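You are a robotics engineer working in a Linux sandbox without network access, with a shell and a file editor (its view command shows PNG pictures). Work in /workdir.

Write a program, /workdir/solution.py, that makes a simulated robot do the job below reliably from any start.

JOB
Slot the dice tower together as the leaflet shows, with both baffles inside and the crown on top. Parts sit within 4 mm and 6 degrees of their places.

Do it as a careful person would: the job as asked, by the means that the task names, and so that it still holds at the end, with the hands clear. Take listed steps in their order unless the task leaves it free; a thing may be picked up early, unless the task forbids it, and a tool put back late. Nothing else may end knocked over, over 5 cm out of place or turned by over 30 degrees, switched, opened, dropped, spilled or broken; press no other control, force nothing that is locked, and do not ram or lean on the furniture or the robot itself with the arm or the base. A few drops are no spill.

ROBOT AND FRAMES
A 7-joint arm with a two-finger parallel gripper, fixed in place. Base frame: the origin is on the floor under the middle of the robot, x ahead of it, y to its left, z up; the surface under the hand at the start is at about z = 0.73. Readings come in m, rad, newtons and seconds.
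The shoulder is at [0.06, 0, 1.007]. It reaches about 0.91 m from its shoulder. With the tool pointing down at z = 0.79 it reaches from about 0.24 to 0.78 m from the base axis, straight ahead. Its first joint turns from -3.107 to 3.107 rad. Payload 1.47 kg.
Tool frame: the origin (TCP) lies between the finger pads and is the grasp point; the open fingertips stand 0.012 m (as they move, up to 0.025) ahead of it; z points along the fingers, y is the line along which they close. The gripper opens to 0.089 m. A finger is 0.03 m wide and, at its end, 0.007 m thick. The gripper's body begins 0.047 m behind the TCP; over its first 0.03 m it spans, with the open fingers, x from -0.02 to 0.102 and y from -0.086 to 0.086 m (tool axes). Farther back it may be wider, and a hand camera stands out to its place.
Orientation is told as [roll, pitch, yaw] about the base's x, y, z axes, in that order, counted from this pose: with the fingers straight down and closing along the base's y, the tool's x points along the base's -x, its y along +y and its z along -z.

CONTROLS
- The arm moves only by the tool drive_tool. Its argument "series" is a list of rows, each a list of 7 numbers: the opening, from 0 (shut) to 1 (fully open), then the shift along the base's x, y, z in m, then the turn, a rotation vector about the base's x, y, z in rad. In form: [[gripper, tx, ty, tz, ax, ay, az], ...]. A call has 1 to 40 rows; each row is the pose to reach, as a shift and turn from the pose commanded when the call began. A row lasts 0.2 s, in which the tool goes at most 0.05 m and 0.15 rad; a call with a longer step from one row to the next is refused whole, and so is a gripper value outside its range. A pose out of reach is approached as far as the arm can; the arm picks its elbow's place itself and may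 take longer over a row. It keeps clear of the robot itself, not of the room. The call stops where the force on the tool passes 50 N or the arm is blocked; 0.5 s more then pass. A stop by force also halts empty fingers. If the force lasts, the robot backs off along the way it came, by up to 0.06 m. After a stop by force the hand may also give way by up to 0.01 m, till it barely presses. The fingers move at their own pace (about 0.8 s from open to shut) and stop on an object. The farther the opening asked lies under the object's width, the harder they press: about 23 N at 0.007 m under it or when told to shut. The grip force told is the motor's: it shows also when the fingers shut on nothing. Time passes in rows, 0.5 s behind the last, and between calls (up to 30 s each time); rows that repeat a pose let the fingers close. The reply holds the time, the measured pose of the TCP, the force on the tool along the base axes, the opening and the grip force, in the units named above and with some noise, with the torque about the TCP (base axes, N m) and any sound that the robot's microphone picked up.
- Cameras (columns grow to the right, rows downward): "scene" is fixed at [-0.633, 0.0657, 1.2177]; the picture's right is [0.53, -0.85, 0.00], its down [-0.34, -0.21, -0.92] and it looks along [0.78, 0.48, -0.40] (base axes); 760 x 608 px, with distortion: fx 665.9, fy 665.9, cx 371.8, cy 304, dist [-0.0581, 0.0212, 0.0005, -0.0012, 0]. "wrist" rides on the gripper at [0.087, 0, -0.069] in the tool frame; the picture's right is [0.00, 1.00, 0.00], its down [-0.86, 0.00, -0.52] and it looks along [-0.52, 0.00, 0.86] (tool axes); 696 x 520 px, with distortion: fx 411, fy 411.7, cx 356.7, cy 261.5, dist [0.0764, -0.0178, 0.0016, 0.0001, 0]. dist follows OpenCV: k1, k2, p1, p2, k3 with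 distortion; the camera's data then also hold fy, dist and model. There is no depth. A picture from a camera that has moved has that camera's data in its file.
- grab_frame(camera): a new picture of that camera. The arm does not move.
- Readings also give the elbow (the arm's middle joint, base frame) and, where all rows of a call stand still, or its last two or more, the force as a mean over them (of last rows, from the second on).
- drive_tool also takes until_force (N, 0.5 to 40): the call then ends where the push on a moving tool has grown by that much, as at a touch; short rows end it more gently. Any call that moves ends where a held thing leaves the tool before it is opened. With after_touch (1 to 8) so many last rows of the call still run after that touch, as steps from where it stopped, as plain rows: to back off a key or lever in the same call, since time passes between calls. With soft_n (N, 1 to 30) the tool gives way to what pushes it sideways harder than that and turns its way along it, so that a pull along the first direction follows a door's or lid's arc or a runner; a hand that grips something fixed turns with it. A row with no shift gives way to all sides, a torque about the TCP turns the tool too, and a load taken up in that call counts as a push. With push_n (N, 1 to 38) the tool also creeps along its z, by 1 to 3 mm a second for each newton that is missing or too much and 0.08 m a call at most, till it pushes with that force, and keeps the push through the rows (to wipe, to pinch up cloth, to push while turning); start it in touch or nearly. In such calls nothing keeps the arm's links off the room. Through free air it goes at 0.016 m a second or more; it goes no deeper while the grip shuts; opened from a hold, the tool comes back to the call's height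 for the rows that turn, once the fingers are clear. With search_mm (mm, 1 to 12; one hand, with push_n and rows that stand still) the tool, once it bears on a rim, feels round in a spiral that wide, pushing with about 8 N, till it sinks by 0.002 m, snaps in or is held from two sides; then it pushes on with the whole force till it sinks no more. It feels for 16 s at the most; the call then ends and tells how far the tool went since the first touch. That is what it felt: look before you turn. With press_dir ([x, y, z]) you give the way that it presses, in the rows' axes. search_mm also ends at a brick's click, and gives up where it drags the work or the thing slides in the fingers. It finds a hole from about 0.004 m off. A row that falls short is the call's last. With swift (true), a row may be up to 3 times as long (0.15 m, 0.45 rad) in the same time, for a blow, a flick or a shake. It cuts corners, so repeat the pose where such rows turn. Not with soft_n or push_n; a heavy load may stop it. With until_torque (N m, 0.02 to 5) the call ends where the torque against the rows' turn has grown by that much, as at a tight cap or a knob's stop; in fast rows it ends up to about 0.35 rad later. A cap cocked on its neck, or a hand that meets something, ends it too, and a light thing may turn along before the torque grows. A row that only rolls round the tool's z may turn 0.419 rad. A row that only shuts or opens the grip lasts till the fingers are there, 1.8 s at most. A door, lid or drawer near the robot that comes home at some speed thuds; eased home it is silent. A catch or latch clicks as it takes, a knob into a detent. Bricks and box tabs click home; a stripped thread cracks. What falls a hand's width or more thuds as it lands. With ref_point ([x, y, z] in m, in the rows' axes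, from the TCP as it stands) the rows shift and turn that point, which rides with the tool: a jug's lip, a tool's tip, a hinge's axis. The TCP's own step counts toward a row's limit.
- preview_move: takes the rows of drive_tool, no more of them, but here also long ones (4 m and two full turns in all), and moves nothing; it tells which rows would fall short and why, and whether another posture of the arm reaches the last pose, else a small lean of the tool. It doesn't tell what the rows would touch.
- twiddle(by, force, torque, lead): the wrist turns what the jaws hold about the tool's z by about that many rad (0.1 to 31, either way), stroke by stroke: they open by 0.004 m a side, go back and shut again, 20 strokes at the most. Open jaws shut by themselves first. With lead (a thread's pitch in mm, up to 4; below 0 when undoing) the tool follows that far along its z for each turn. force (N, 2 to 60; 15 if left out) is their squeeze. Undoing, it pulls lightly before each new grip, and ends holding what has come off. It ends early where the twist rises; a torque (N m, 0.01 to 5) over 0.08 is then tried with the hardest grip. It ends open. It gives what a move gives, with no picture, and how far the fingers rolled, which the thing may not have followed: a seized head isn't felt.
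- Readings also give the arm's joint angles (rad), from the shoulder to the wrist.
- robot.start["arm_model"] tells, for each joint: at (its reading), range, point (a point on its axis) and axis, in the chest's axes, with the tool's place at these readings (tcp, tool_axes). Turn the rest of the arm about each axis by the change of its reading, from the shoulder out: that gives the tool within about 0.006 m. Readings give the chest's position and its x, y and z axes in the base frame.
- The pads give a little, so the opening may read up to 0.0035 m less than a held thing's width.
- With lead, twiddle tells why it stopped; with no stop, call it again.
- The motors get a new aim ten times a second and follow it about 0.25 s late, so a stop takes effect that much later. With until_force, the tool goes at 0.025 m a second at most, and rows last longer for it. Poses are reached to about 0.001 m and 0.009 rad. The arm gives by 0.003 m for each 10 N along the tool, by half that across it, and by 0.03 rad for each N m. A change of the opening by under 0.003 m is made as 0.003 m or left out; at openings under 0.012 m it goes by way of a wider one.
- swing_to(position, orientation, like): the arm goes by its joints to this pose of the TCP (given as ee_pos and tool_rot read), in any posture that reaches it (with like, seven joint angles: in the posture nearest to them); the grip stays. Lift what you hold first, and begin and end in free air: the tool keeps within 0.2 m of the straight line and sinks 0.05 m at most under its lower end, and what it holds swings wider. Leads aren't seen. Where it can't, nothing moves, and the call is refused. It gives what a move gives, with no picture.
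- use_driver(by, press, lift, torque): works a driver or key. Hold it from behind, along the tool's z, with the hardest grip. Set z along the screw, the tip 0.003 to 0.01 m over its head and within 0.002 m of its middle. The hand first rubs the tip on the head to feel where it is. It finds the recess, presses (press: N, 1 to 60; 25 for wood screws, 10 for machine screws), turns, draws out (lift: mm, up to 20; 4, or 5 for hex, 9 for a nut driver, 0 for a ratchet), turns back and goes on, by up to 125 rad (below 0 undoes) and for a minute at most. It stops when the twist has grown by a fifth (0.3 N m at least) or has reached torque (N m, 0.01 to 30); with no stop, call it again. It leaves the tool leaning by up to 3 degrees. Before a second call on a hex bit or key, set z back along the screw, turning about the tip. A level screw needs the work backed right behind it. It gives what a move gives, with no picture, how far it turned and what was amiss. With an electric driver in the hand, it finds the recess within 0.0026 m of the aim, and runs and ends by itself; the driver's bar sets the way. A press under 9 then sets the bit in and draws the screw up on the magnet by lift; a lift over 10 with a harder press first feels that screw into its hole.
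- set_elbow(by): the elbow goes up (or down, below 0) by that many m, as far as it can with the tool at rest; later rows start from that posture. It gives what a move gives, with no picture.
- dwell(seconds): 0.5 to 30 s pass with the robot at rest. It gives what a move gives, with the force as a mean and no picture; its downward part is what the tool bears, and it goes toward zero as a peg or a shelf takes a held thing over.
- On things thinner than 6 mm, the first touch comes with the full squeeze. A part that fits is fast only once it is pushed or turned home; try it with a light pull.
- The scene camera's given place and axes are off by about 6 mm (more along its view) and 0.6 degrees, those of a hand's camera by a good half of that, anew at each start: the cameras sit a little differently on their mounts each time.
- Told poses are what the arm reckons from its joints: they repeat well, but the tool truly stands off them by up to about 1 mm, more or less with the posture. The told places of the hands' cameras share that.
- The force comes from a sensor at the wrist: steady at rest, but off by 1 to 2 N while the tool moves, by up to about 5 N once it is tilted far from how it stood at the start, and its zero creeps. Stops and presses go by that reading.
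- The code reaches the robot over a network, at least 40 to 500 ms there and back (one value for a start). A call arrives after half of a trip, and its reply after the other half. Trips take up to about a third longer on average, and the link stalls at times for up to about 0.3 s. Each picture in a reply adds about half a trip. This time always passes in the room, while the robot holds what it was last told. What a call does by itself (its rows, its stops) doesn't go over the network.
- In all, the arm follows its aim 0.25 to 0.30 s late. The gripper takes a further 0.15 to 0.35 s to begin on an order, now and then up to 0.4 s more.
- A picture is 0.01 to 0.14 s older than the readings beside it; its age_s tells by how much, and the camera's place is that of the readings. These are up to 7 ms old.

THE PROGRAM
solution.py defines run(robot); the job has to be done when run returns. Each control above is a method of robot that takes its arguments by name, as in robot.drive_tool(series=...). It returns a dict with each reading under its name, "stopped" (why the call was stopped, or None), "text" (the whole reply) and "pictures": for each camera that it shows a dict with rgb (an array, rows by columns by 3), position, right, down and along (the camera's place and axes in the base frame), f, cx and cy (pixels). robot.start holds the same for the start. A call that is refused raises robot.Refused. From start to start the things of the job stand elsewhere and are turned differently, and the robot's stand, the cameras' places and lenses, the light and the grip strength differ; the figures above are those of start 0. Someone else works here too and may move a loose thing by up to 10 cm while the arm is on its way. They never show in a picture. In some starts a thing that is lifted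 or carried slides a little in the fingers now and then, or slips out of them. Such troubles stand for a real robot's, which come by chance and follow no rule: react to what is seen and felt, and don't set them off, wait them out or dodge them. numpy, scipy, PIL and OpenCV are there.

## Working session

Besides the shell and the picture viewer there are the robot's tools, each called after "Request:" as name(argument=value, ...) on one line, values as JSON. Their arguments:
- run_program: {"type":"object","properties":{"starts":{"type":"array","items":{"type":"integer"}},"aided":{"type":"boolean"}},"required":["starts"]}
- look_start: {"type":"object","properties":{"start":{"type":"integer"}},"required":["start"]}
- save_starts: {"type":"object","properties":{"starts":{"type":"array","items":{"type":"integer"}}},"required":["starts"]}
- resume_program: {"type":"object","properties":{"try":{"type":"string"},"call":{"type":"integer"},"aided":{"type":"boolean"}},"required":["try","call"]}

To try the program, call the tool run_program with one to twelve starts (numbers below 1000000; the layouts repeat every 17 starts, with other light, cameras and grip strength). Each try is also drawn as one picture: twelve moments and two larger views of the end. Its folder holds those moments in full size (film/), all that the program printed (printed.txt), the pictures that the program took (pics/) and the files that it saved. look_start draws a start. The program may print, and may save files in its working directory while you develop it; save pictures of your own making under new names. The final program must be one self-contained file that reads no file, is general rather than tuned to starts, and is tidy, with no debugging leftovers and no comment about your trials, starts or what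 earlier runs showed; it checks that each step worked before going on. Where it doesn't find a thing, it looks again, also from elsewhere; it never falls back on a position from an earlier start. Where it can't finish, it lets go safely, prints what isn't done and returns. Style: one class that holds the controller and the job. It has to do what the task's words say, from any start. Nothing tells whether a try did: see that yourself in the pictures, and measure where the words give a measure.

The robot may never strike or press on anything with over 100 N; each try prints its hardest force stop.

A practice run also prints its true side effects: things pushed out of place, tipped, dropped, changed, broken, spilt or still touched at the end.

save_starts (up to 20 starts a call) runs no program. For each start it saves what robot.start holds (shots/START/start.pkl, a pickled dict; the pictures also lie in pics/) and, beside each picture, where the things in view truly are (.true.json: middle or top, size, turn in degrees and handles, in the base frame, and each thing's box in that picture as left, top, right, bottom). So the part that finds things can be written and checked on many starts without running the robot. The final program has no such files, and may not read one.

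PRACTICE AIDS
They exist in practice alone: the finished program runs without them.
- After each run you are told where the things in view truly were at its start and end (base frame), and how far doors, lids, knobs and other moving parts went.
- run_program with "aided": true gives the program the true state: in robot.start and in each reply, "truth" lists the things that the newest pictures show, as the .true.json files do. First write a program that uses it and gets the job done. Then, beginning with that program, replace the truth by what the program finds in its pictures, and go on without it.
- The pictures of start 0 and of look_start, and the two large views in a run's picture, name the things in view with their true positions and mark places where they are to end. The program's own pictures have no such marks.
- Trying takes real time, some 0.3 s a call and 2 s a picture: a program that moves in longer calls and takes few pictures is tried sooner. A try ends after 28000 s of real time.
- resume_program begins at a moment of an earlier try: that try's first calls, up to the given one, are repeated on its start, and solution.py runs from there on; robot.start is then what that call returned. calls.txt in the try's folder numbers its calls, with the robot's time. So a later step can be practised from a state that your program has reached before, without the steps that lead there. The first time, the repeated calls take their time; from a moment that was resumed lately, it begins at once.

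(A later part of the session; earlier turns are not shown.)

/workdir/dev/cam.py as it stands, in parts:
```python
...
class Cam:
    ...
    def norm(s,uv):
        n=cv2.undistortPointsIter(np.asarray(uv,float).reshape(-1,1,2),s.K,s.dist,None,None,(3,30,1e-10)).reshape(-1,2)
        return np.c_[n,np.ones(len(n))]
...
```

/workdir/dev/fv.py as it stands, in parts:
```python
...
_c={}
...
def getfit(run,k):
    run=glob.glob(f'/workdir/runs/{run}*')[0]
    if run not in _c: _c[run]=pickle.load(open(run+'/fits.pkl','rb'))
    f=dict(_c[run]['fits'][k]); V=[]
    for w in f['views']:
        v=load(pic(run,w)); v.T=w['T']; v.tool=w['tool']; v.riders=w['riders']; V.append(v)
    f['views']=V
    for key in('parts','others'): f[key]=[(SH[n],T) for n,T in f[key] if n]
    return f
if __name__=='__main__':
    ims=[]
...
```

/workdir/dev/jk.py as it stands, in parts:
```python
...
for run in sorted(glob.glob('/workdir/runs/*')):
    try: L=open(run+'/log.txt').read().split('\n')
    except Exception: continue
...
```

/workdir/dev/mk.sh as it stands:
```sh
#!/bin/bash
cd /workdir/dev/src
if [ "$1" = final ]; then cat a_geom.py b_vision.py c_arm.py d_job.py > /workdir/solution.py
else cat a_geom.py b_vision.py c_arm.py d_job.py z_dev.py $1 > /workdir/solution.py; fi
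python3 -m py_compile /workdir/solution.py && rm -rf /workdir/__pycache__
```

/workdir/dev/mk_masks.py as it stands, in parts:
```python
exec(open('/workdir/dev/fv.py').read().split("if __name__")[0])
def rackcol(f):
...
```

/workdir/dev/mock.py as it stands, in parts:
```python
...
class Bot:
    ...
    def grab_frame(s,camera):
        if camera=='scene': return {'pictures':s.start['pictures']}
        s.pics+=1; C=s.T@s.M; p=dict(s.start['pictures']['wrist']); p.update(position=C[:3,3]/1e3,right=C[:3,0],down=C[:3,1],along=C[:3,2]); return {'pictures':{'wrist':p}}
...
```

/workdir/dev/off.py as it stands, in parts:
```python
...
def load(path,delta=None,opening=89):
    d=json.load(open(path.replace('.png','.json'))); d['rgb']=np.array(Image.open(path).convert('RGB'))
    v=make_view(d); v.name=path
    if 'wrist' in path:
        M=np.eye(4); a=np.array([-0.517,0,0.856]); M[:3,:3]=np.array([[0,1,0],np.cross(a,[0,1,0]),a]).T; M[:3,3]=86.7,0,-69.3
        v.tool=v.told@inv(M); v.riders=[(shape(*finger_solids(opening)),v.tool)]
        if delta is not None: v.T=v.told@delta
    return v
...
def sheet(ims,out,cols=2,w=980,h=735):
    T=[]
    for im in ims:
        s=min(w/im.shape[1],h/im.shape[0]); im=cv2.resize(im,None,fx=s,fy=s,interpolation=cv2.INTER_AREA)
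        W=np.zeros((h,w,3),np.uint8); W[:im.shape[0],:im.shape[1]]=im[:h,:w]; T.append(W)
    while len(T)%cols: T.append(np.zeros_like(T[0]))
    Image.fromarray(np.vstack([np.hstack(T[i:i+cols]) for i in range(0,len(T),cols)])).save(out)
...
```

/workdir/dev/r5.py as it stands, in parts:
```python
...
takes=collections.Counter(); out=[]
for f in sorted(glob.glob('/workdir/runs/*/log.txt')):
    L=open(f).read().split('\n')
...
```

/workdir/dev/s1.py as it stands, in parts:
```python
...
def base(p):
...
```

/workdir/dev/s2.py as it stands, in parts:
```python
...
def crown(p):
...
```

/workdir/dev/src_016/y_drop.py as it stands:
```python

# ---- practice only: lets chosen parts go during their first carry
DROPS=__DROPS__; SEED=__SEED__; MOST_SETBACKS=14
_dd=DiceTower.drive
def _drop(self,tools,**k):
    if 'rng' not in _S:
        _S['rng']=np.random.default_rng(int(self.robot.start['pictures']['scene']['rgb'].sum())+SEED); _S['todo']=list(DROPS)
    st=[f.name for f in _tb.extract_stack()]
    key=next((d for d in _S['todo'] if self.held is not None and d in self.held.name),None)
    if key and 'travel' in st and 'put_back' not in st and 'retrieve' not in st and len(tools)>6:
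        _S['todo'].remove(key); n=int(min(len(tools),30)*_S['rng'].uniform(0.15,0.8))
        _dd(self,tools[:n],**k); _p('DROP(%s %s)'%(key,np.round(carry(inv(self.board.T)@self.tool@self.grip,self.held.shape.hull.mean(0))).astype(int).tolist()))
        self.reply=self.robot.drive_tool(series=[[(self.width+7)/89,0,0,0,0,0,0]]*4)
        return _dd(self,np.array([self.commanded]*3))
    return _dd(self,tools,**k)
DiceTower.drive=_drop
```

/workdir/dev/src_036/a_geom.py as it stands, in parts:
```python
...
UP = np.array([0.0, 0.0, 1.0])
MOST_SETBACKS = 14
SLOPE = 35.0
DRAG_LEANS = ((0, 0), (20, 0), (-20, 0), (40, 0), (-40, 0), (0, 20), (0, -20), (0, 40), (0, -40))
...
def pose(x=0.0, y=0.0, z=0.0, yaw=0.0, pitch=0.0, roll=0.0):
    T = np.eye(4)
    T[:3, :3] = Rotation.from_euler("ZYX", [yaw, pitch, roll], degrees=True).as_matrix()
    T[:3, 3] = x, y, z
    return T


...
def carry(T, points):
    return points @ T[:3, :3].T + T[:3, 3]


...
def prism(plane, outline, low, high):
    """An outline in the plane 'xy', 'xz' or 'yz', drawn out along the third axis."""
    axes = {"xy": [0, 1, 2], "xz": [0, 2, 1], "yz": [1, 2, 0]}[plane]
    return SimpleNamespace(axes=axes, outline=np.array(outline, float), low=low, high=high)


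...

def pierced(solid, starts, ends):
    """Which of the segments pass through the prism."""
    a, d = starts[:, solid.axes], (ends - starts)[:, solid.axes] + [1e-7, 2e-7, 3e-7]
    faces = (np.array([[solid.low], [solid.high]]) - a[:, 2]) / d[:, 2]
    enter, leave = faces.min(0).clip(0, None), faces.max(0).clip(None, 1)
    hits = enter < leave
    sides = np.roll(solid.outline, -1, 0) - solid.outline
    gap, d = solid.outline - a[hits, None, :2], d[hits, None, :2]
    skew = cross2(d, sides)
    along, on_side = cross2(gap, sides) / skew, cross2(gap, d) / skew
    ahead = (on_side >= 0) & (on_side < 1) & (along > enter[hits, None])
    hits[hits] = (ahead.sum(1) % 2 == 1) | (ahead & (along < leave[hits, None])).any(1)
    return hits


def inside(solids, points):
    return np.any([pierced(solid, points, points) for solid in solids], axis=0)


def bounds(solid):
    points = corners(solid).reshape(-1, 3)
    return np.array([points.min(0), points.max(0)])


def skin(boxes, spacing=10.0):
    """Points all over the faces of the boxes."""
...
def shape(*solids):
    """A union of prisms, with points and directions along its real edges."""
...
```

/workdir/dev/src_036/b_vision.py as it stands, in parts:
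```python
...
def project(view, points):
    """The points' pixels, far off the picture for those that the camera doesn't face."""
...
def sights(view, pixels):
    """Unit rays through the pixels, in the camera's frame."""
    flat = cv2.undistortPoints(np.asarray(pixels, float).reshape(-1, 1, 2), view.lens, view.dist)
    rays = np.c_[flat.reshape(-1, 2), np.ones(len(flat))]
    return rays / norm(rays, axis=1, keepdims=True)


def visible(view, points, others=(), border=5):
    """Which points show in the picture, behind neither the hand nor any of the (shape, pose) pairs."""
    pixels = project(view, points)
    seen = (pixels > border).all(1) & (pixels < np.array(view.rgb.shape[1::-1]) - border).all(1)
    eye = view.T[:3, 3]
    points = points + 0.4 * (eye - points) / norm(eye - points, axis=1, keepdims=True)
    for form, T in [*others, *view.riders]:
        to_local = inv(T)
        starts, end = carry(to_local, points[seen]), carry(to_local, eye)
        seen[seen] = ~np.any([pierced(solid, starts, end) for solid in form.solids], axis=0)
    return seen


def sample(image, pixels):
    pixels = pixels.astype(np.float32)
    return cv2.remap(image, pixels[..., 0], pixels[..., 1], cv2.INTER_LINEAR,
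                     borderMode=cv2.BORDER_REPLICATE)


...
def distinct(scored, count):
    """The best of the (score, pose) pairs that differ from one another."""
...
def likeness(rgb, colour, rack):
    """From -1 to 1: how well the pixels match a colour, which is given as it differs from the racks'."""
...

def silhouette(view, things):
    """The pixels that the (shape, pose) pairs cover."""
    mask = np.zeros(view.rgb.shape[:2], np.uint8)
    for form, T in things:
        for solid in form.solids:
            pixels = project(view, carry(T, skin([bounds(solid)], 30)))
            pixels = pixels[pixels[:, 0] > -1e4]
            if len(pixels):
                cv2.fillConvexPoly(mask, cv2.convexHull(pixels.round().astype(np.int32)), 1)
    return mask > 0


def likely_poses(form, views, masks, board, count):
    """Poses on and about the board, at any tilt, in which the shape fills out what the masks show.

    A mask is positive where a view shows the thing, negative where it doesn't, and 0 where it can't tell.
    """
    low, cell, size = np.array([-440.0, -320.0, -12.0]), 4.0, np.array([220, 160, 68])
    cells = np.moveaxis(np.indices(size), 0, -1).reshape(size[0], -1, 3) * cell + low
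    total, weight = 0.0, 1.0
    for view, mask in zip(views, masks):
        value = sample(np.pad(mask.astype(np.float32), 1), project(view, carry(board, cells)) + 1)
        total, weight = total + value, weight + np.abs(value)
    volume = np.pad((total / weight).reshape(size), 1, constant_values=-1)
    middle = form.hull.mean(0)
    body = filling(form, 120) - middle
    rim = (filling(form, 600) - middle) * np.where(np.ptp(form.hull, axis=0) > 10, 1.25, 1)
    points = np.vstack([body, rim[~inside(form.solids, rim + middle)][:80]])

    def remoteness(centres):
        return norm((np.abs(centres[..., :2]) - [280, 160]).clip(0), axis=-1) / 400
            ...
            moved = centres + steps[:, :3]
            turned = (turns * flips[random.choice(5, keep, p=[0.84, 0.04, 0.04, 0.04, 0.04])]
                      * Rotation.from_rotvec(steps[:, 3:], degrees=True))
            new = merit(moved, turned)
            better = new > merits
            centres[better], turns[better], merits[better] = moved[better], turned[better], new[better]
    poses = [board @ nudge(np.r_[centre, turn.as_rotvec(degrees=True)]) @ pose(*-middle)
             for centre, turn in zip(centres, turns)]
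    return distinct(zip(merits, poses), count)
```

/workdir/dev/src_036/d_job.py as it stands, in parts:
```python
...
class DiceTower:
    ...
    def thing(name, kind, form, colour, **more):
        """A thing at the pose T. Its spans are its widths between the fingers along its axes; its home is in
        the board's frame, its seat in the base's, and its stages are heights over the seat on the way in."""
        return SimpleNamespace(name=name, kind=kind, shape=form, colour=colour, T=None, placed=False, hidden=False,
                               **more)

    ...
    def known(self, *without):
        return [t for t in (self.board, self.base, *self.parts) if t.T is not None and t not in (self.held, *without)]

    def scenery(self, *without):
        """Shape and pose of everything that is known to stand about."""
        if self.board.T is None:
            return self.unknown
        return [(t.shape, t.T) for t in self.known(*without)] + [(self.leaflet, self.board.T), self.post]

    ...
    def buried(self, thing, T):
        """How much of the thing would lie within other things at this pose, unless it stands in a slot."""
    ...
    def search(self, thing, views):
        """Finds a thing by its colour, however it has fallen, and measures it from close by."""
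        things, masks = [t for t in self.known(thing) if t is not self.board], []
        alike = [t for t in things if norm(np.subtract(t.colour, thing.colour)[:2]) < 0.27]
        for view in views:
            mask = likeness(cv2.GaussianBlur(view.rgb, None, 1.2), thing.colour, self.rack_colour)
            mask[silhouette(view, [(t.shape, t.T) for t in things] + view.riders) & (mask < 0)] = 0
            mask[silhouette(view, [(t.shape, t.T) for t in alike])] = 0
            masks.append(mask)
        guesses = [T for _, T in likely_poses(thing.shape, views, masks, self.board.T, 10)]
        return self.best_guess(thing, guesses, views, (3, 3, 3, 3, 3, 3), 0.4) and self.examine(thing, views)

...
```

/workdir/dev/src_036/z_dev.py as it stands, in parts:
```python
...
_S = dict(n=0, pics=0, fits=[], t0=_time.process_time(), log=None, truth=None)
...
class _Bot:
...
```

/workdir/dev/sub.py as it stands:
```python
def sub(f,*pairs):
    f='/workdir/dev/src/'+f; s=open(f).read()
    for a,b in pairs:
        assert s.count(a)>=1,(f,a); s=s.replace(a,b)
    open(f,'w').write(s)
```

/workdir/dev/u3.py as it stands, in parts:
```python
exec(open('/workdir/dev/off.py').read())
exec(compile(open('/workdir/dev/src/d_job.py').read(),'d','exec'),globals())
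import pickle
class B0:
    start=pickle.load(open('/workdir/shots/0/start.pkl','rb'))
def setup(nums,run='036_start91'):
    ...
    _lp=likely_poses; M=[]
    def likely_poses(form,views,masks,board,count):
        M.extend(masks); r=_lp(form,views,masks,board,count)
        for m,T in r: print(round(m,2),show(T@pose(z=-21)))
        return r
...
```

View /workdir/pics/a.png

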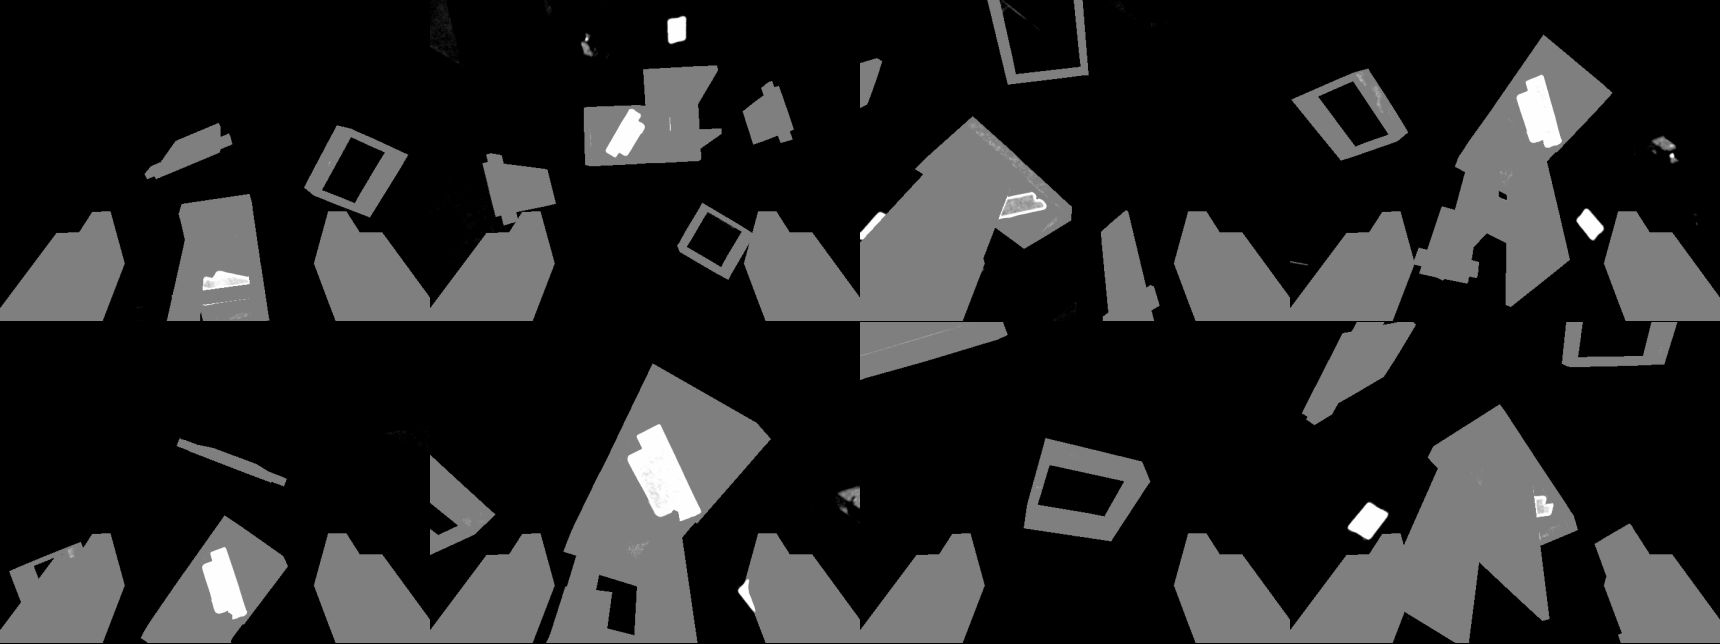

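```bash
cd /workdir/dev; python3 - <<'E'
from sub import sub
sub('a_geom.py',
('''def pierced(solid, starts, ends):
    """Which of the segments pass through the prism."""
''','''def entry(solid, starts, ends):
    """At which share of their length the segments enter the prism; infinite for those that miss it."""
'''),
('''    hits[hits] = (ahead.sum(1) % 2 == 1) | (ahead & (along < leave[hits, None])).any(1)
    return hits
''','''    by_side = np.where(ahead & (along < leave[hits, None]), along, np.inf).min(1)
    shares = np.full(len(hits), np.inf)
    shares[hits] = np.where(ahead.sum(1) % 2 == 1, enter[hits], by_side)
    return shares
'''),
("np.any([pierced(solid, points, points) for solid in solids], axis=0)","np.any([entry(solid, points, points) < 1 for solid in solids], axis=0)"))
sub('b_vision.py',
("~np.any([pierced(solid, starts, end) for solid in form.solids], axis=0)","~np.any([entry(solid, starts, end) < 1 for solid in form.solids], axis=0)"),
('''def silhouette(view, things):
    """The pixels that the (shape, pose) pairs cover."""
    mask = np.zeros(view.rgb.shape[:2], np.uint8)
    for form, T in things:
        for solid in form.solids:
            pixels = project(view, carry(T, skin([bounds(solid)], 30)))
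            pixels = pixels[pixels[:, 0] > -1e4]
            if len(pixels):
                cv2.fillConvexPoly(mask, cv2.convexHull(pixels.round().astype(np.int32)), 1)
    return mask > 0


def likely_poses(form, views, masks, board, count):
''','''def depths(view, things):
    """For each pixel, the distance to the nearest of the (shape, pose) pairs, up to FAR."""
    pixels = np.stack(np.meshgrid(*(np.arange(1, size, 3) for size in view.rgb.shape[1::-1])), -1)
    ends = carry(view.T, FAR * sights(view, pixels))
    starts, shares = np.tile(view.T[:3, 3], (len(ends), 1)), np.ones(len(ends))
    for form, T in things:
        for solid in form.solids:
            shares = np.minimum(shares, entry(solid, carry(inv(T), starts), carry(inv(T), ends)))
    coarse = FAR * shares.reshape(pixels.shape[:2]).astype(np.float32)
    return cv2.resize(coarse, view.rgb.shape[1::-1], interpolation=cv2.INTER_NEAREST)


def likely_poses(form, views, masks, things, board, count):
'''),
('''    A mask is positive where a view shows the thing, negative where it doesn't, and 0 where it can't tell.
''','''    A mask is positive where a view shows the thing, negative where it doesn't, and 0 where it can't tell.
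    It tells nothing of what lies behind the hand or the (shape, pose) pairs.
'''),
('''    total, weight = 0.0, 1.0
    for view, mask in zip(views, masks):
        value = sample(np.pad(mask.astype(np.float32), 1), project(view, carry(board, cells)) + 1)
''','''    total, weight, places = 0.0, 1.0, carry(board, cells)
    for view, mask in zip(views, masks):
        pixels = project(view, places)
        shown = norm(places - view.T[:3, 3], axis=-1) < sample(depths(view, [*things, *view.riders]), pixels) + 3
        value = sample(np.pad(mask.astype(np.float32), 1), pixels + 1) * shown
'''))
sub('a_geom.py',("MOST_SETBACKS = 14\n","FAR = 2000.0\nMOST_SETBACKS = 14\n"))
sub('d_job.py',
('''        things, masks = [t for t in self.known(thing) if t is not self.board], []
        alike = [t for t in things if norm(np.subtract(t.colour, thing.colour)[:2]) < 0.27]
        for view in views:
            mask = likeness(cv2.GaussianBlur(view.rgb, None, 1.2), thing.colour, self.rack_colour)
            mask[silhouette(view, [(t.shape, t.T) for t in things] + view.riders) & (mask < 0)] = 0
            mask[silhouette(view, [(t.shape, t.T) for t in alike])] = 0
            masks.append(mask)
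        guesses = [T for _, T in likely_poses(thing.shape, views, masks, self.board.T, 10)]
''','''        others, masks = self.known(thing, self.board), []
        alike = [(t.shape, t.T) for t in others if norm(np.subtract(t.colour, thing.colour)[:2]) < 0.27]
        for view in views:
            mask = likeness(cv2.GaussianBlur(view.rgb, None, 1.2), thing.colour, self.rack_colour)
            masks.append(np.where(depths(view, alike) < FAR, mask.clip(None, 0), mask))
        guesses = likely_poses(thing.shape, views, masks, [(t.shape, t.T) for t in others], self.board.T, 10)
'''))
sub('b_vision.py',("    return distinct(zip(merits, poses), count)","    return [T for _, T in distinct(zip(merits, poses), count)]"))
E
grep -n "pierced\|silhouette" src/*.py
sed -i 's/def likely_poses(form,views,masks,board,count)/def likely_poses(form,views,masks,*a)/; s/_lp(form,views,masks,board,count)/_lp(form,views,masks,*a)/; s/for m,T in r: print(round(m,2),show/for T in r: print(show/' u3.py; time python3 u3.py; grep -c "^> search" ../runs/*/log.txt | grep -v ":0" | tr '\n' ' ' | sed 's/..\/runs\///g; s/\/log.txt//g'
```

```text
[189. 174. 168.]
[39.14, 598.17, 770.1, -140.0, 9.74, 89.48]
[36.13, 595.29, 771.28, 40.37, -18.1, -88.18]
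[37.25, 596.29, 772.07, -138.84, 20.08, 79.96]
[37.52, 598.68, 772.87, 39.51, -15.96, -103.46]
[38.62, 595.62, 775.32, 45.06, -3.47, -91.79]
[37.76, 596.97, 770.25, 44.46, -14.07, -72.96]
[37.06, 597.26, 775.96, -139.28, 19.44, 109.36]
[33.06, 594.1, 778.61, -139.82, 24.96, 94.19]
[38.93, 596.72, 767.84, -142.7, -0.71, 102.55]
[35.45, 599.0, 770.81, -138.3, 15.33, 61.84]
   fit 0.76 n851 bur 0.00 [38.13, 597.26, 767.97, -138.66, 13.63, 93.16]
   fit 0.75 n851 bur 0.00 [38.14, 597.26, 767.96, -138.65, 13.68, 93.34]
   fit 0.75 n849 bur 0.00 [38.13, 597.26, 767.99, 41.34, -13.78, -93.06]
   fit 0.76 n850 bur 0.00 [38.13, 597.26, 767.96, 41.35, -13.69, -93.33]
   fit 0.61 n850 bur 0.00 [37.52, 597.12, 770.99, -138.9, 17.23, 84.11]
   fit 0.72 n834 bur 0.00 [37.98, 597.3, 768.94, -138.59, 14.46, 90.08]
   fit 0.77 n859 bur 0.00 [38.15, 597.26, 767.98, 41.33, -13.69, -93.97]
   fit 0.76 n854 bur 0.00 [38.14, 597.26, 767.96, 41.35, -13.69, -93.38]
   fit 0.67 n845 bur 0.00 [38.25, 597.26, 768.41, 41.39, -10.61, -91.75]
   fit 0.76 n850 bur 0.00 [38.13, 597.26, 767.96, 41.36, -13.63, -93.27]
   fit 0.57 n847 bur 0.00 [38.07, 597.16, 768.76, 41.88, -12.57, -77.23]
   fit 0.60 n820 bur 0.00 [38.37, 597.73, 766.66, 41.59, -14.79, -83.76]
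   fit 0.59 n909 bur 0.00 [37.84, 597.27, 769.08, -138.6, 14.34, 106.38]
   fit 0.78 n875 bur 0.00 [38.14, 597.25, 767.9, -138.65, 13.58, 94.38]
   fit 0.63 n815 bur 0.00 [37.7, 596.98, 770.76, -138.5, 18.3, 91.98]
   fit 0.76 n849 bur 0.00 [38.14, 597.26, 767.98, -138.65, 13.78, 93.26]
   fit 0.60 n900 bur 0.00 [39.03, 597.41, 766.6, -139.39, 9.02, 98.05]
   fit 0.76 n863 bur 0.00 [38.14, 597.26, 767.94, -138.65, 13.57, 93.65]
   fit 0.45 n816 bur 0.01 [37.32, 597.98, 769.2, -138.55, 14.11, 65.29]
   fit 0.52 n720 bur 0.03 [38.09, 598.03, 767.17, -138.15, 15.79, 67.26]
True
014_start27:1 014_start36:1 016_start25:3 016_start27:2 016_start29:1 016_start30:4 017_start25:1 017_start29:1 018_start27:13 018_start29:1 018_start30:5 018_start33:4 019_start22:8 019_start27:6 019_start33:1 020_start25:1 022_start37:3 022_start41:4 022_start42:1 031_start66:3 033_start66:1 034_start66:1 035_start80:8 
real	0m11.120s
user	0m14.968s
sys	0m0.568s
```

```bash
cd /workdir/dev; cat > u4.py <<'E'
import sys,re; VER=sys.argv[1]
exec(open('/workdir/dev/fv.py').read().split("if __name__")[0])
for f in ('a_geom','b_vision','c_arm','d_job'): exec(compile(open(f'/workdir/dev/{VER}/{f}.py').read(),f,'exec'),globals())
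class B0: start=pickle.load(open('/workdir/shots/0/start.pkl','rb'))
out={}
for log in sorted(glob.glob('/workdir/runs/*/log.txt')):
    run=log.split('/')[-2]
    ev=re.findall(r'> search (.*?) cpu \d+\n     guess .*? fit(\d+)\.\.',open(log).read())
    for name,k in ev[:3]:
        try:
            f=getfit(run,int(k)); raw=_c['/workdir/runs/'+run]['fits'][int(k)]
        except Exception as e: print(run,'skip',e); continue
        j=DiceTower(B0()); allt=[j.board,j.base,*j.parts]; name=name.replace('left','first').replace('right','second')
        thing=[t for t in allt if t.name==name][0]
        for n,T in raw['others']:
            if not n or n=='leaflet': continue
            c=[t for t in allt if t.T is None and t is not thing and t.shape is [u for u in allt if u.name==n.replace('left','first').replace('right','second')][0].shape]
            c[0].T=T
        V=f['views']
        racks = carry(j.board.T, np.array([[[x, y, 16] for x in (-175, 175) for y in range(-140, 60, 10)]]))
        j.rack_colour=np.median(np.vstack([sample(v.rgb, project(v, racks))[0][visible(v, racks[0], j.scenery())] for v in V]),axis=0)
        j.examine=lambda *a:True; _f=fit; R=[]
        def fit(*a,**k):
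            r=_f(*a,**k); R.append(r.share*min(r.count/200,1)-j.buried(thing,r.motion@a[0][0][1])); return r
        t=time.process_time(); ok=j.search(thing,V); fit=_f; R=np.array(R[1::2])
        print(run[:3],run[-2:],k,name[:5],'%.2f'%R.max(),(R>R.max()-.05).sum(),np.round(carry(thing.T,thing.shape.hull.mean(0))).astype(int).tolist() if ok else None,'%.0fs'%(time.process_time()-t),flush=True)
E
export OMP_NUM_THREADS=1 OPENBLAS_NUM_THREADS=1; (timeout 570 python3 u4.py src_036 > /tmp/o1 2>&1 & timeout 570 python3 u4.py src > /tmp/o2 2>&1; wait); paste /tmp/o1 <(cut -d' ' -f5- /tmp/o2) | expand -t 52
```

```text
014 27 271 lower 0.25 3 None 5s                     0.78 3 [350, 433, 845] 8s
014 36 216 upper 0.83 4 [214, 493, 776] 5s          0.84 6 [214, 493, 776] 8s
016 25 200 upper 0.79 3 [240, 391, 776] 5s          0.78 3 [240, 391, 777] 7s
016 25 327 lower 0.75 5 [-93, 368, 758] 5s          0.75 4 [-93, 368, 758] 7s
016 25 534 red e 0.80 3 [301, 577, 758] 5s          e 0.80 2 [301, 577, 758] 6s
016 27 196 upper 0.91 2 [168, 530, 759] 4s          0.90 3 [168, 530, 759] 7s
016 27 323 lower 0.86 3 [473, 225, 758] 4s          0.86 5 [473, 225, 758] 7s
016 29 196 upper 0.84 4 [219, 480, 758] 4s          0.82 4 [219, 480, 758] 7s
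016 30 196 upper 0.91 2 [224, 493, 759] 4s          0.91 3 [224, 493, 759] 7s
016 30 281 upper 0.48 3 [228, 493, 761] 4s          0.43 5 [30, 822, 764] 7s
016 30 354 upper 0.94 2 [225, 493, 759] 4s          0.94 3 [225, 493, 759] 7s
017 25 133 first 0.83 5 [61, 661, 742] 6s           0.82 3 [61, 661, 742] 10s
017 29 133 first 0.81 3 [233, 751, 741] 6s          0.81 2 [233, 751, 741] 10s
018 27 198 upper 0.84 3 [260, 523, 754] 5s          0.83 3 [260, 523, 754] 7s
018 27 364 lower 0.75 6 [370, 330, 765] 5s          0.74 6 [370, 330, 765] 8s
018 27 535 crown 0.15 1 None 4s                     -0.22 1 None 8s
018 29 198 upper 0.86 2 [214, 475, 776] 5s          0.86 3 [214, 475, 776] 7s
018 30 198 upper 0.82 5 [179, 491, 757] 5s          0.83 4 [179, 491, 757] 8s
018 30 354 lower 0.82 3 [-164, 484, 756] 5s         0.82 6 [-164, 483, 756] 8s
018 30 444 lower 0.81 4 [-130, 499, 749] 5s         0.82 3 [-130, 499, 749] 8s
018 33 257 upper 0.84 3 [246, 381, 758] 4s          0.83 4 [246, 381, 758] 7s
018 33 360 upper 0.82 2 [163, 450, 757] 5s          0.83 5 [163, 450, 757] 8s
018 33 451 upper 0.81 9 [151, 435, 755] 5s          0.81 5 [151, 435, 755] 8s
019 22 305 first 0.22 2 None 5s                     0.24 1 None 8s
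019 22 371 first 0.72 2 [69, 711, 761] 6s           0.72 5 [69, 711, 761] 10s
019 22 497 secon 0.71 2 [50, 712, 761] 6s           0.71 4 [50, 712, 761] 10s
019 27 135 first 0.68 1 [349, 511, 842] 6s          0.69 1 [349, 511, 842] 10s
019 27 224 first 0.85 1 [400, 608, 741] 6s          0.85 3 [400, 608, 741] 10s
019 27 350 secon 0.82 5 [471, 554, 742] 6s          0.81 3 [471, 554, 742] 10s
019 33 135 first 0.73 3 [157, 675, 798] 6s          0.70 4 [157, 675, 798] 9s
020 25 115 secon 0.80 4 [232, 640, 743] 6s          0.80 5 [232, 640, 743] 9s
022 37 54 blue  0.51 1 [-207, 502, 782] 4s           0.33 1 None 6s
022 37 133 blue  0.71 2 [-82, 450, 834] 3s           0.72 2 [-82, 450, 834] 5s
022 37 334 blue  0.67 3 [-88, 455, 833] 5s           0.67 3 [-88, 455, 833] 7s
022 41 659 upper 0.82 3 [-113, 536, 756] 5s         0.82 4 [-113, 536, 757] 7s
022 41 751 upper 0.82 4 [-59, 524, 749] 5s          0.82 4 [-59, 524, 749] 7s
022 41 843 upper 0.79 5 [-58, 523, 750] 5s          0.79 3 [-58, 523, 750] 7s
022 42 167 secon 0.82 4 [64, 636, 763] 6s           0.81 3 [64, 636, 763] 9s
031 66 239 lower 0.85 3 [-27, 366, 759] 5s          0.85 3 [-27, 366, 759] 7s
031 66 424 red e 0.21 2 None 5s                     e 0.19 4 None 7s
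031 66 490 red e 0.79 3 [262, 477, 823] 5s          e 0.82 5 [262, 477, 823] 7s
033_start66 skip [Errno 2] No such file or directory: '/workdir/runs/033_start66/fits.pkl'              No such file or directory: '/workdir/runs/033_start66/fits.pkl'
034_start66 skip [Errno 2] No such file or directory: '/workdir/runs/034_start66/fits.pkl'              No such file or directory: '/workdir/runs/034_start66/fits.pkl'
035 80 280 blue  0.81 5 [65, 717, 760] 6s            0.81 5 [65, 717, 760] 8s
035 80 434 blue  0.85 6 [-36, 733, 741] 6s           0.84 5 [-36, 733, 741] 8s
035 80 524 blue  0.86 8 [-42, 734, 741] 6s           0.86 4 [-42, 734, 741] 8s
```

```bash
cd /workdir/dev; for a in "031_start66 424" "022_start37 54" "016_start30 281"; do set -- $a; echo "== $a"; grep -B4 -A3 "fit$2\.\." ../runs/$1/log.txt | cut -c1-150; done; cat > u5.py <<'E'
exec(open('/workdir/dev/fv.py').read().split("if __name__")[0])
ims=[]
for run,k in (('031_start66',424),('022_start37',54),('016_start30',281)):
    V=getfit(run,k)['views']; ims+=[V[i].rgb for i in (0,1,3,4)]
sheet(ims,'/workdir/pics/a.png',4,400,300)
E
python3 u5.py
```

```text
== 031_start66 424
  #341 t930 27  [242.3 393.5 1004.7] F[0.0 0.0 -0.6] w88.8 J[0.9 -0.2 0.2 2.2 0.1 1.1 0.0] sw-16  
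  #342 t936 27  [321.0 357.5 1003.8] F[-0.1 0.3 -0.6] w88.8 J[0.6 -0.2 0.2 2.1 0.2 1.1 1.9] sw-11  
     guess red end panel fit422.. 12 -> None
> search red end panel cpu 162
     guess red end panel fit424.. 21 21 13 15 14 23 14 18 25 11 -> None
!! SETBACK the red end panel wasn't found
> regroup cpu 167
> put_back cpu 167
== 022_start37 54
     guess upper baffle fit48.. 81 -> [-152.1, 379.1, 780.3, 89.4, -0.0, -0.3]
     guess lower baffle fit50.. 81 -> [277.4, 375.5, 780.8, 89.6, -0.1, 1.3]
     guess blue end panel fit52.. 87 -> None
> search blue end panel cpu 30
     guess blue end panel fit54.. 41 35 58 38 24 35 35 19 49 29 -> [-283.1, 517.9, 727.3, -104.1, -3.5, 124.3]
> examine blue end panel cpu 34
  #22 t89 9  [99.8 559.6 1096.9] F[0.2 -0.3 0.2] w88.8 J[1.5 0.3 0.0 1.3 -0.0 1.6 1.5] sw3  
  #23 t91 swing_to  [99.8 559.3 1096.9] F[0.0 -0.6 0.3] w88.8 J[0.8 0.5 1.0 1.2 -0.4 1.6 1.7] sw64  
== 016_start30 281
     guess base fit257.. 76 75 36 37 -> [23.5, 619.7, 738.7, -179.9, 0.1, -0.1]
     guess crown fit265.. 80 81 55 34 38 36 38 -> [11.7, 456.2, 738.7, 26.3, -0.1, -0.0]
     guess upper baffle fit279.. 48 -> None
> search upper baffle cpu 164
     guess upper baffle fit281.. 37 37 32 35 40 33 45 36 44 32 -> [37.9, 658.1, 909.8, 176.8, 79.9, -18.1]
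> examine upper baffle cpu 171
  #179 t596 21  [86.2 617.8 1028.6] F[-0.3 0.0 0.4] w88.8 J[0.9 0.6 0.8 1.3 -0.4 1.4 0.1] sw68  
  #180 t601 20  [23.6 639.9 1051.1] F[-0.1 0.2 0.4] w88.8 J[1.0 0.7 1.1 1.1 -0.6 1.5 -1.3] sw86  
```

View /workdir/pics/a.png

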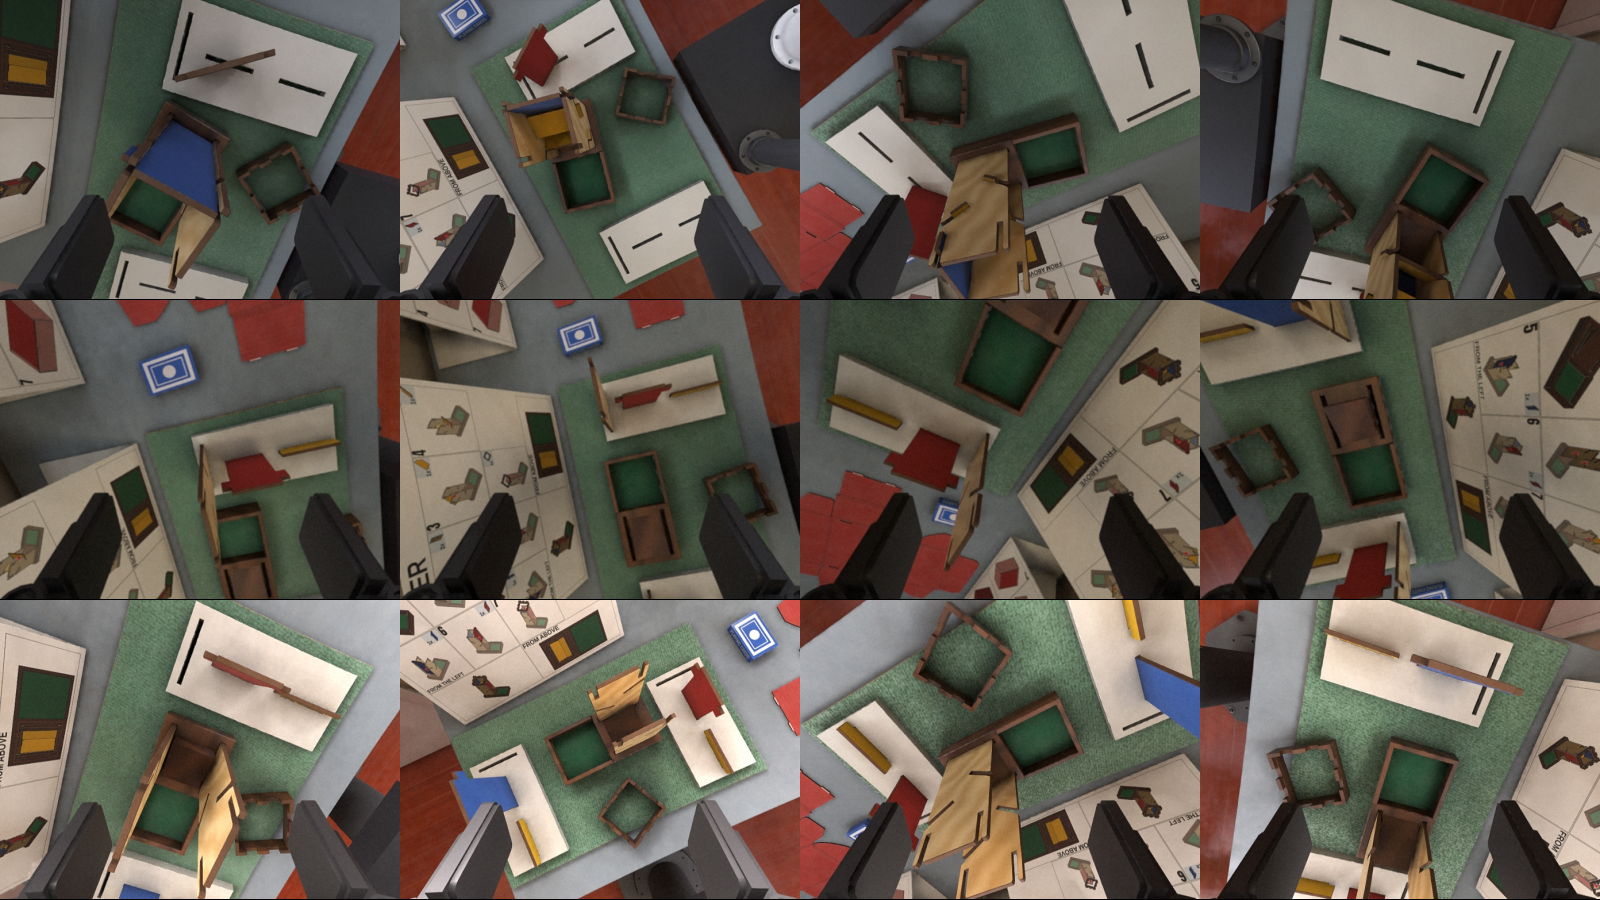

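```bash
cd /workdir/dev; cat > src/y_res.py <<'E'

def run(robot):
    first=robot.start
    pic=robot.grab_frame(camera='wrist')
    bot=_Bot(robot); bot.start=dict(first,pictures=pic['pictures'])
    j=_S['job']=DiceTower(bot)
    _S['names']={id(t.shape):t.name for t in (j.board,j.base,*j.parts)}; _S['names'][id(j.leaflet)]='leaflet'
    j.board.T=pose(72,537,739,0.4); j.base.T=j.tower=pose(69,593,739,166); j.crown.T=pose(146,355,739,134)
    for i,p in enumerate(j.plates):
        p.placed=i<3; p.T=j.base.T@p.seat if p.placed else j.board.T@p.home
    j.parts[3].T=None
    j.rack_colour=np.array([189.,174,168])
    try: j.run()
    except Exception: print(_tb.format_exc())
    _pickle.dump(dict(pics=_S['pics'],fits=_S['fits'],mount=j.mount,err=j.mount_error),open('fits.pkl','wb'))
E
./mk.sh y_res.py
```

```text
(no output)
```

Request:
resume_program(try="036_start91", call=179)

```text
start 91: the program ran to its end; ended at 1062 s after 191 calls; force stops 0; side effects: none; picture: runs/037_start91/film.png
truly, at the start (base frame, m): dice tower base middle [0.053, 0.621, 0.772], turned 166.0 degrees; slotted side wall middle [-0.144, 0.616, 0.844], turned 0.0 degrees; slotted side wall middle [0.286, 0.619, 0.844], turned 0.0 degrees; yellow baffle middle [-0.142, 0.434, 0.76], turned 0.0 degrees; yellow baffle middle [0.288, 0.437, 0.76], turned 0.0 degrees; blue end panel middle [-0.143, 0.546, 0.832], turned 0.0 degrees; red end panel middle [0.287, 0.549, 0.806], turned 0.0 degrees; tower crown middle [0.146, 0.355, 0.755], turned 134.0 degrees; green felt board middle [0.072, 0.537, 0.742], turned 0.0 degrees
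truly, at the end (base frame, m): dice tower base middle [0.069, 0.593, 0.772], turned 166.0 degrees; slotted side wall middle [0.113, 0.541, 0.856], turned 166.0 degrees; slotted side wall middle [0.132, 0.618, 0.856], turned 166.0 degrees; yellow baffle middle [0.111, 0.583, 0.839], turned 166.0 degrees; yellow baffle middle [0.134, 0.576, 0.887], turned 166.0 degrees; blue end panel middle [0.156, 0.571, 0.867], turned 166.0 degrees; red end panel middle [0.089, 0.587, 0.893], turned 166.0 degrees; tower crown middle [0.123, 0.58, 0.964], turned -14.0 degrees; dice tower leaflet middle [0.13, 0.849, 0.863], turned -3.0 degrees; green felt board middle [0.072, 0.537, 0.742], turned 0.0 degrees; blue card deck middle [0.458, 0.63, 0.739], turned 4.0 degrees
truly, parts that move: red mailer left inner wall turns from 90 (shut) to 0 (open) degrees: 0 at the start, 0 to 0 on the way, 0 at the end; red mailer left wall top turns from 90 (shut) to 0 (open) degrees: 0 at the start, 0 to 0 on the way, 0 at the end; red mailer left outer wall turns from 90 (shut) to 0 (open) degrees: -0 at the start, -0 to -0 on the way, -0 at the end; red mailer left front ear turns from 90 (shut) to 0 (open) degrees: -0 at the start, -0 to -0 on the way, -0 at the end; red mailer left back ear turns from 90 (shut) to 0 (open) degrees: 0 at the start, 0 to 0 on the way, 0 at the end; red mailer left lid wing turns from 90 (shut) to 0 (open) degrees: 0 at the start, 0 to 0 on the way, 0 at the end
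The dice tower is complete.
```

```bash
cd /workdir/dev; cat src/y_drop.py; cat mkd.sh; ./mkd.sh "['upper','lower','blue','red','crown']" 11
```

```text
# ---- practice only: lets chosen parts go during their first carry
DROPS=__DROPS__; SEED=__SEED__; MOST_SETBACKS=20
_dd=DiceTower.drive
def _drop(self,tools,**k):
    if 'rng' not in _S:
        _S['rng']=np.random.default_rng(int(self.robot.start['pictures']['scene']['rgb'].sum())+SEED); _S['todo']=list(DROPS)
    st=[f.name for f in _tb.extract_stack()]
    key=next((d for d in _S['todo'] if self.held is not None and d in self.held.name),None)
    if key and 'travel' in st and 'put_back' not in st and 'retrieve' not in st and len(tools)>6:
        _S['todo'].remove(key); n=int(min(len(tools),30)*_S['rng'].uniform(0.15,0.8))
        _dd(self,tools[:n],**k); _p('DROP(%s %s)'%(key,np.round(carry(inv(self.board.T)@self.tool@self.grip,self.held.shape.hull.mean(0))).astype(int).tolist()))
        self.reply=self.robot.drive_tool(series=[[(self.width+9)/89,0,0,0,0,0,0]]*4)
        _dd(self,np.array([self.commanded]*3)); return _dd(self,tools[n:],**k)
    return _dd(self,tools,**k)
DiceTower.drive=_drop
#!/bin/bash
# mkd.sh "['upper',..]" SEED
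cd /workdir/dev; sed "s/__DROPS__/$1/; s/__SEED__/$2/" src/y_drop.py > /tmp/drop.py; ./mk.sh /tmp/drop.py
```

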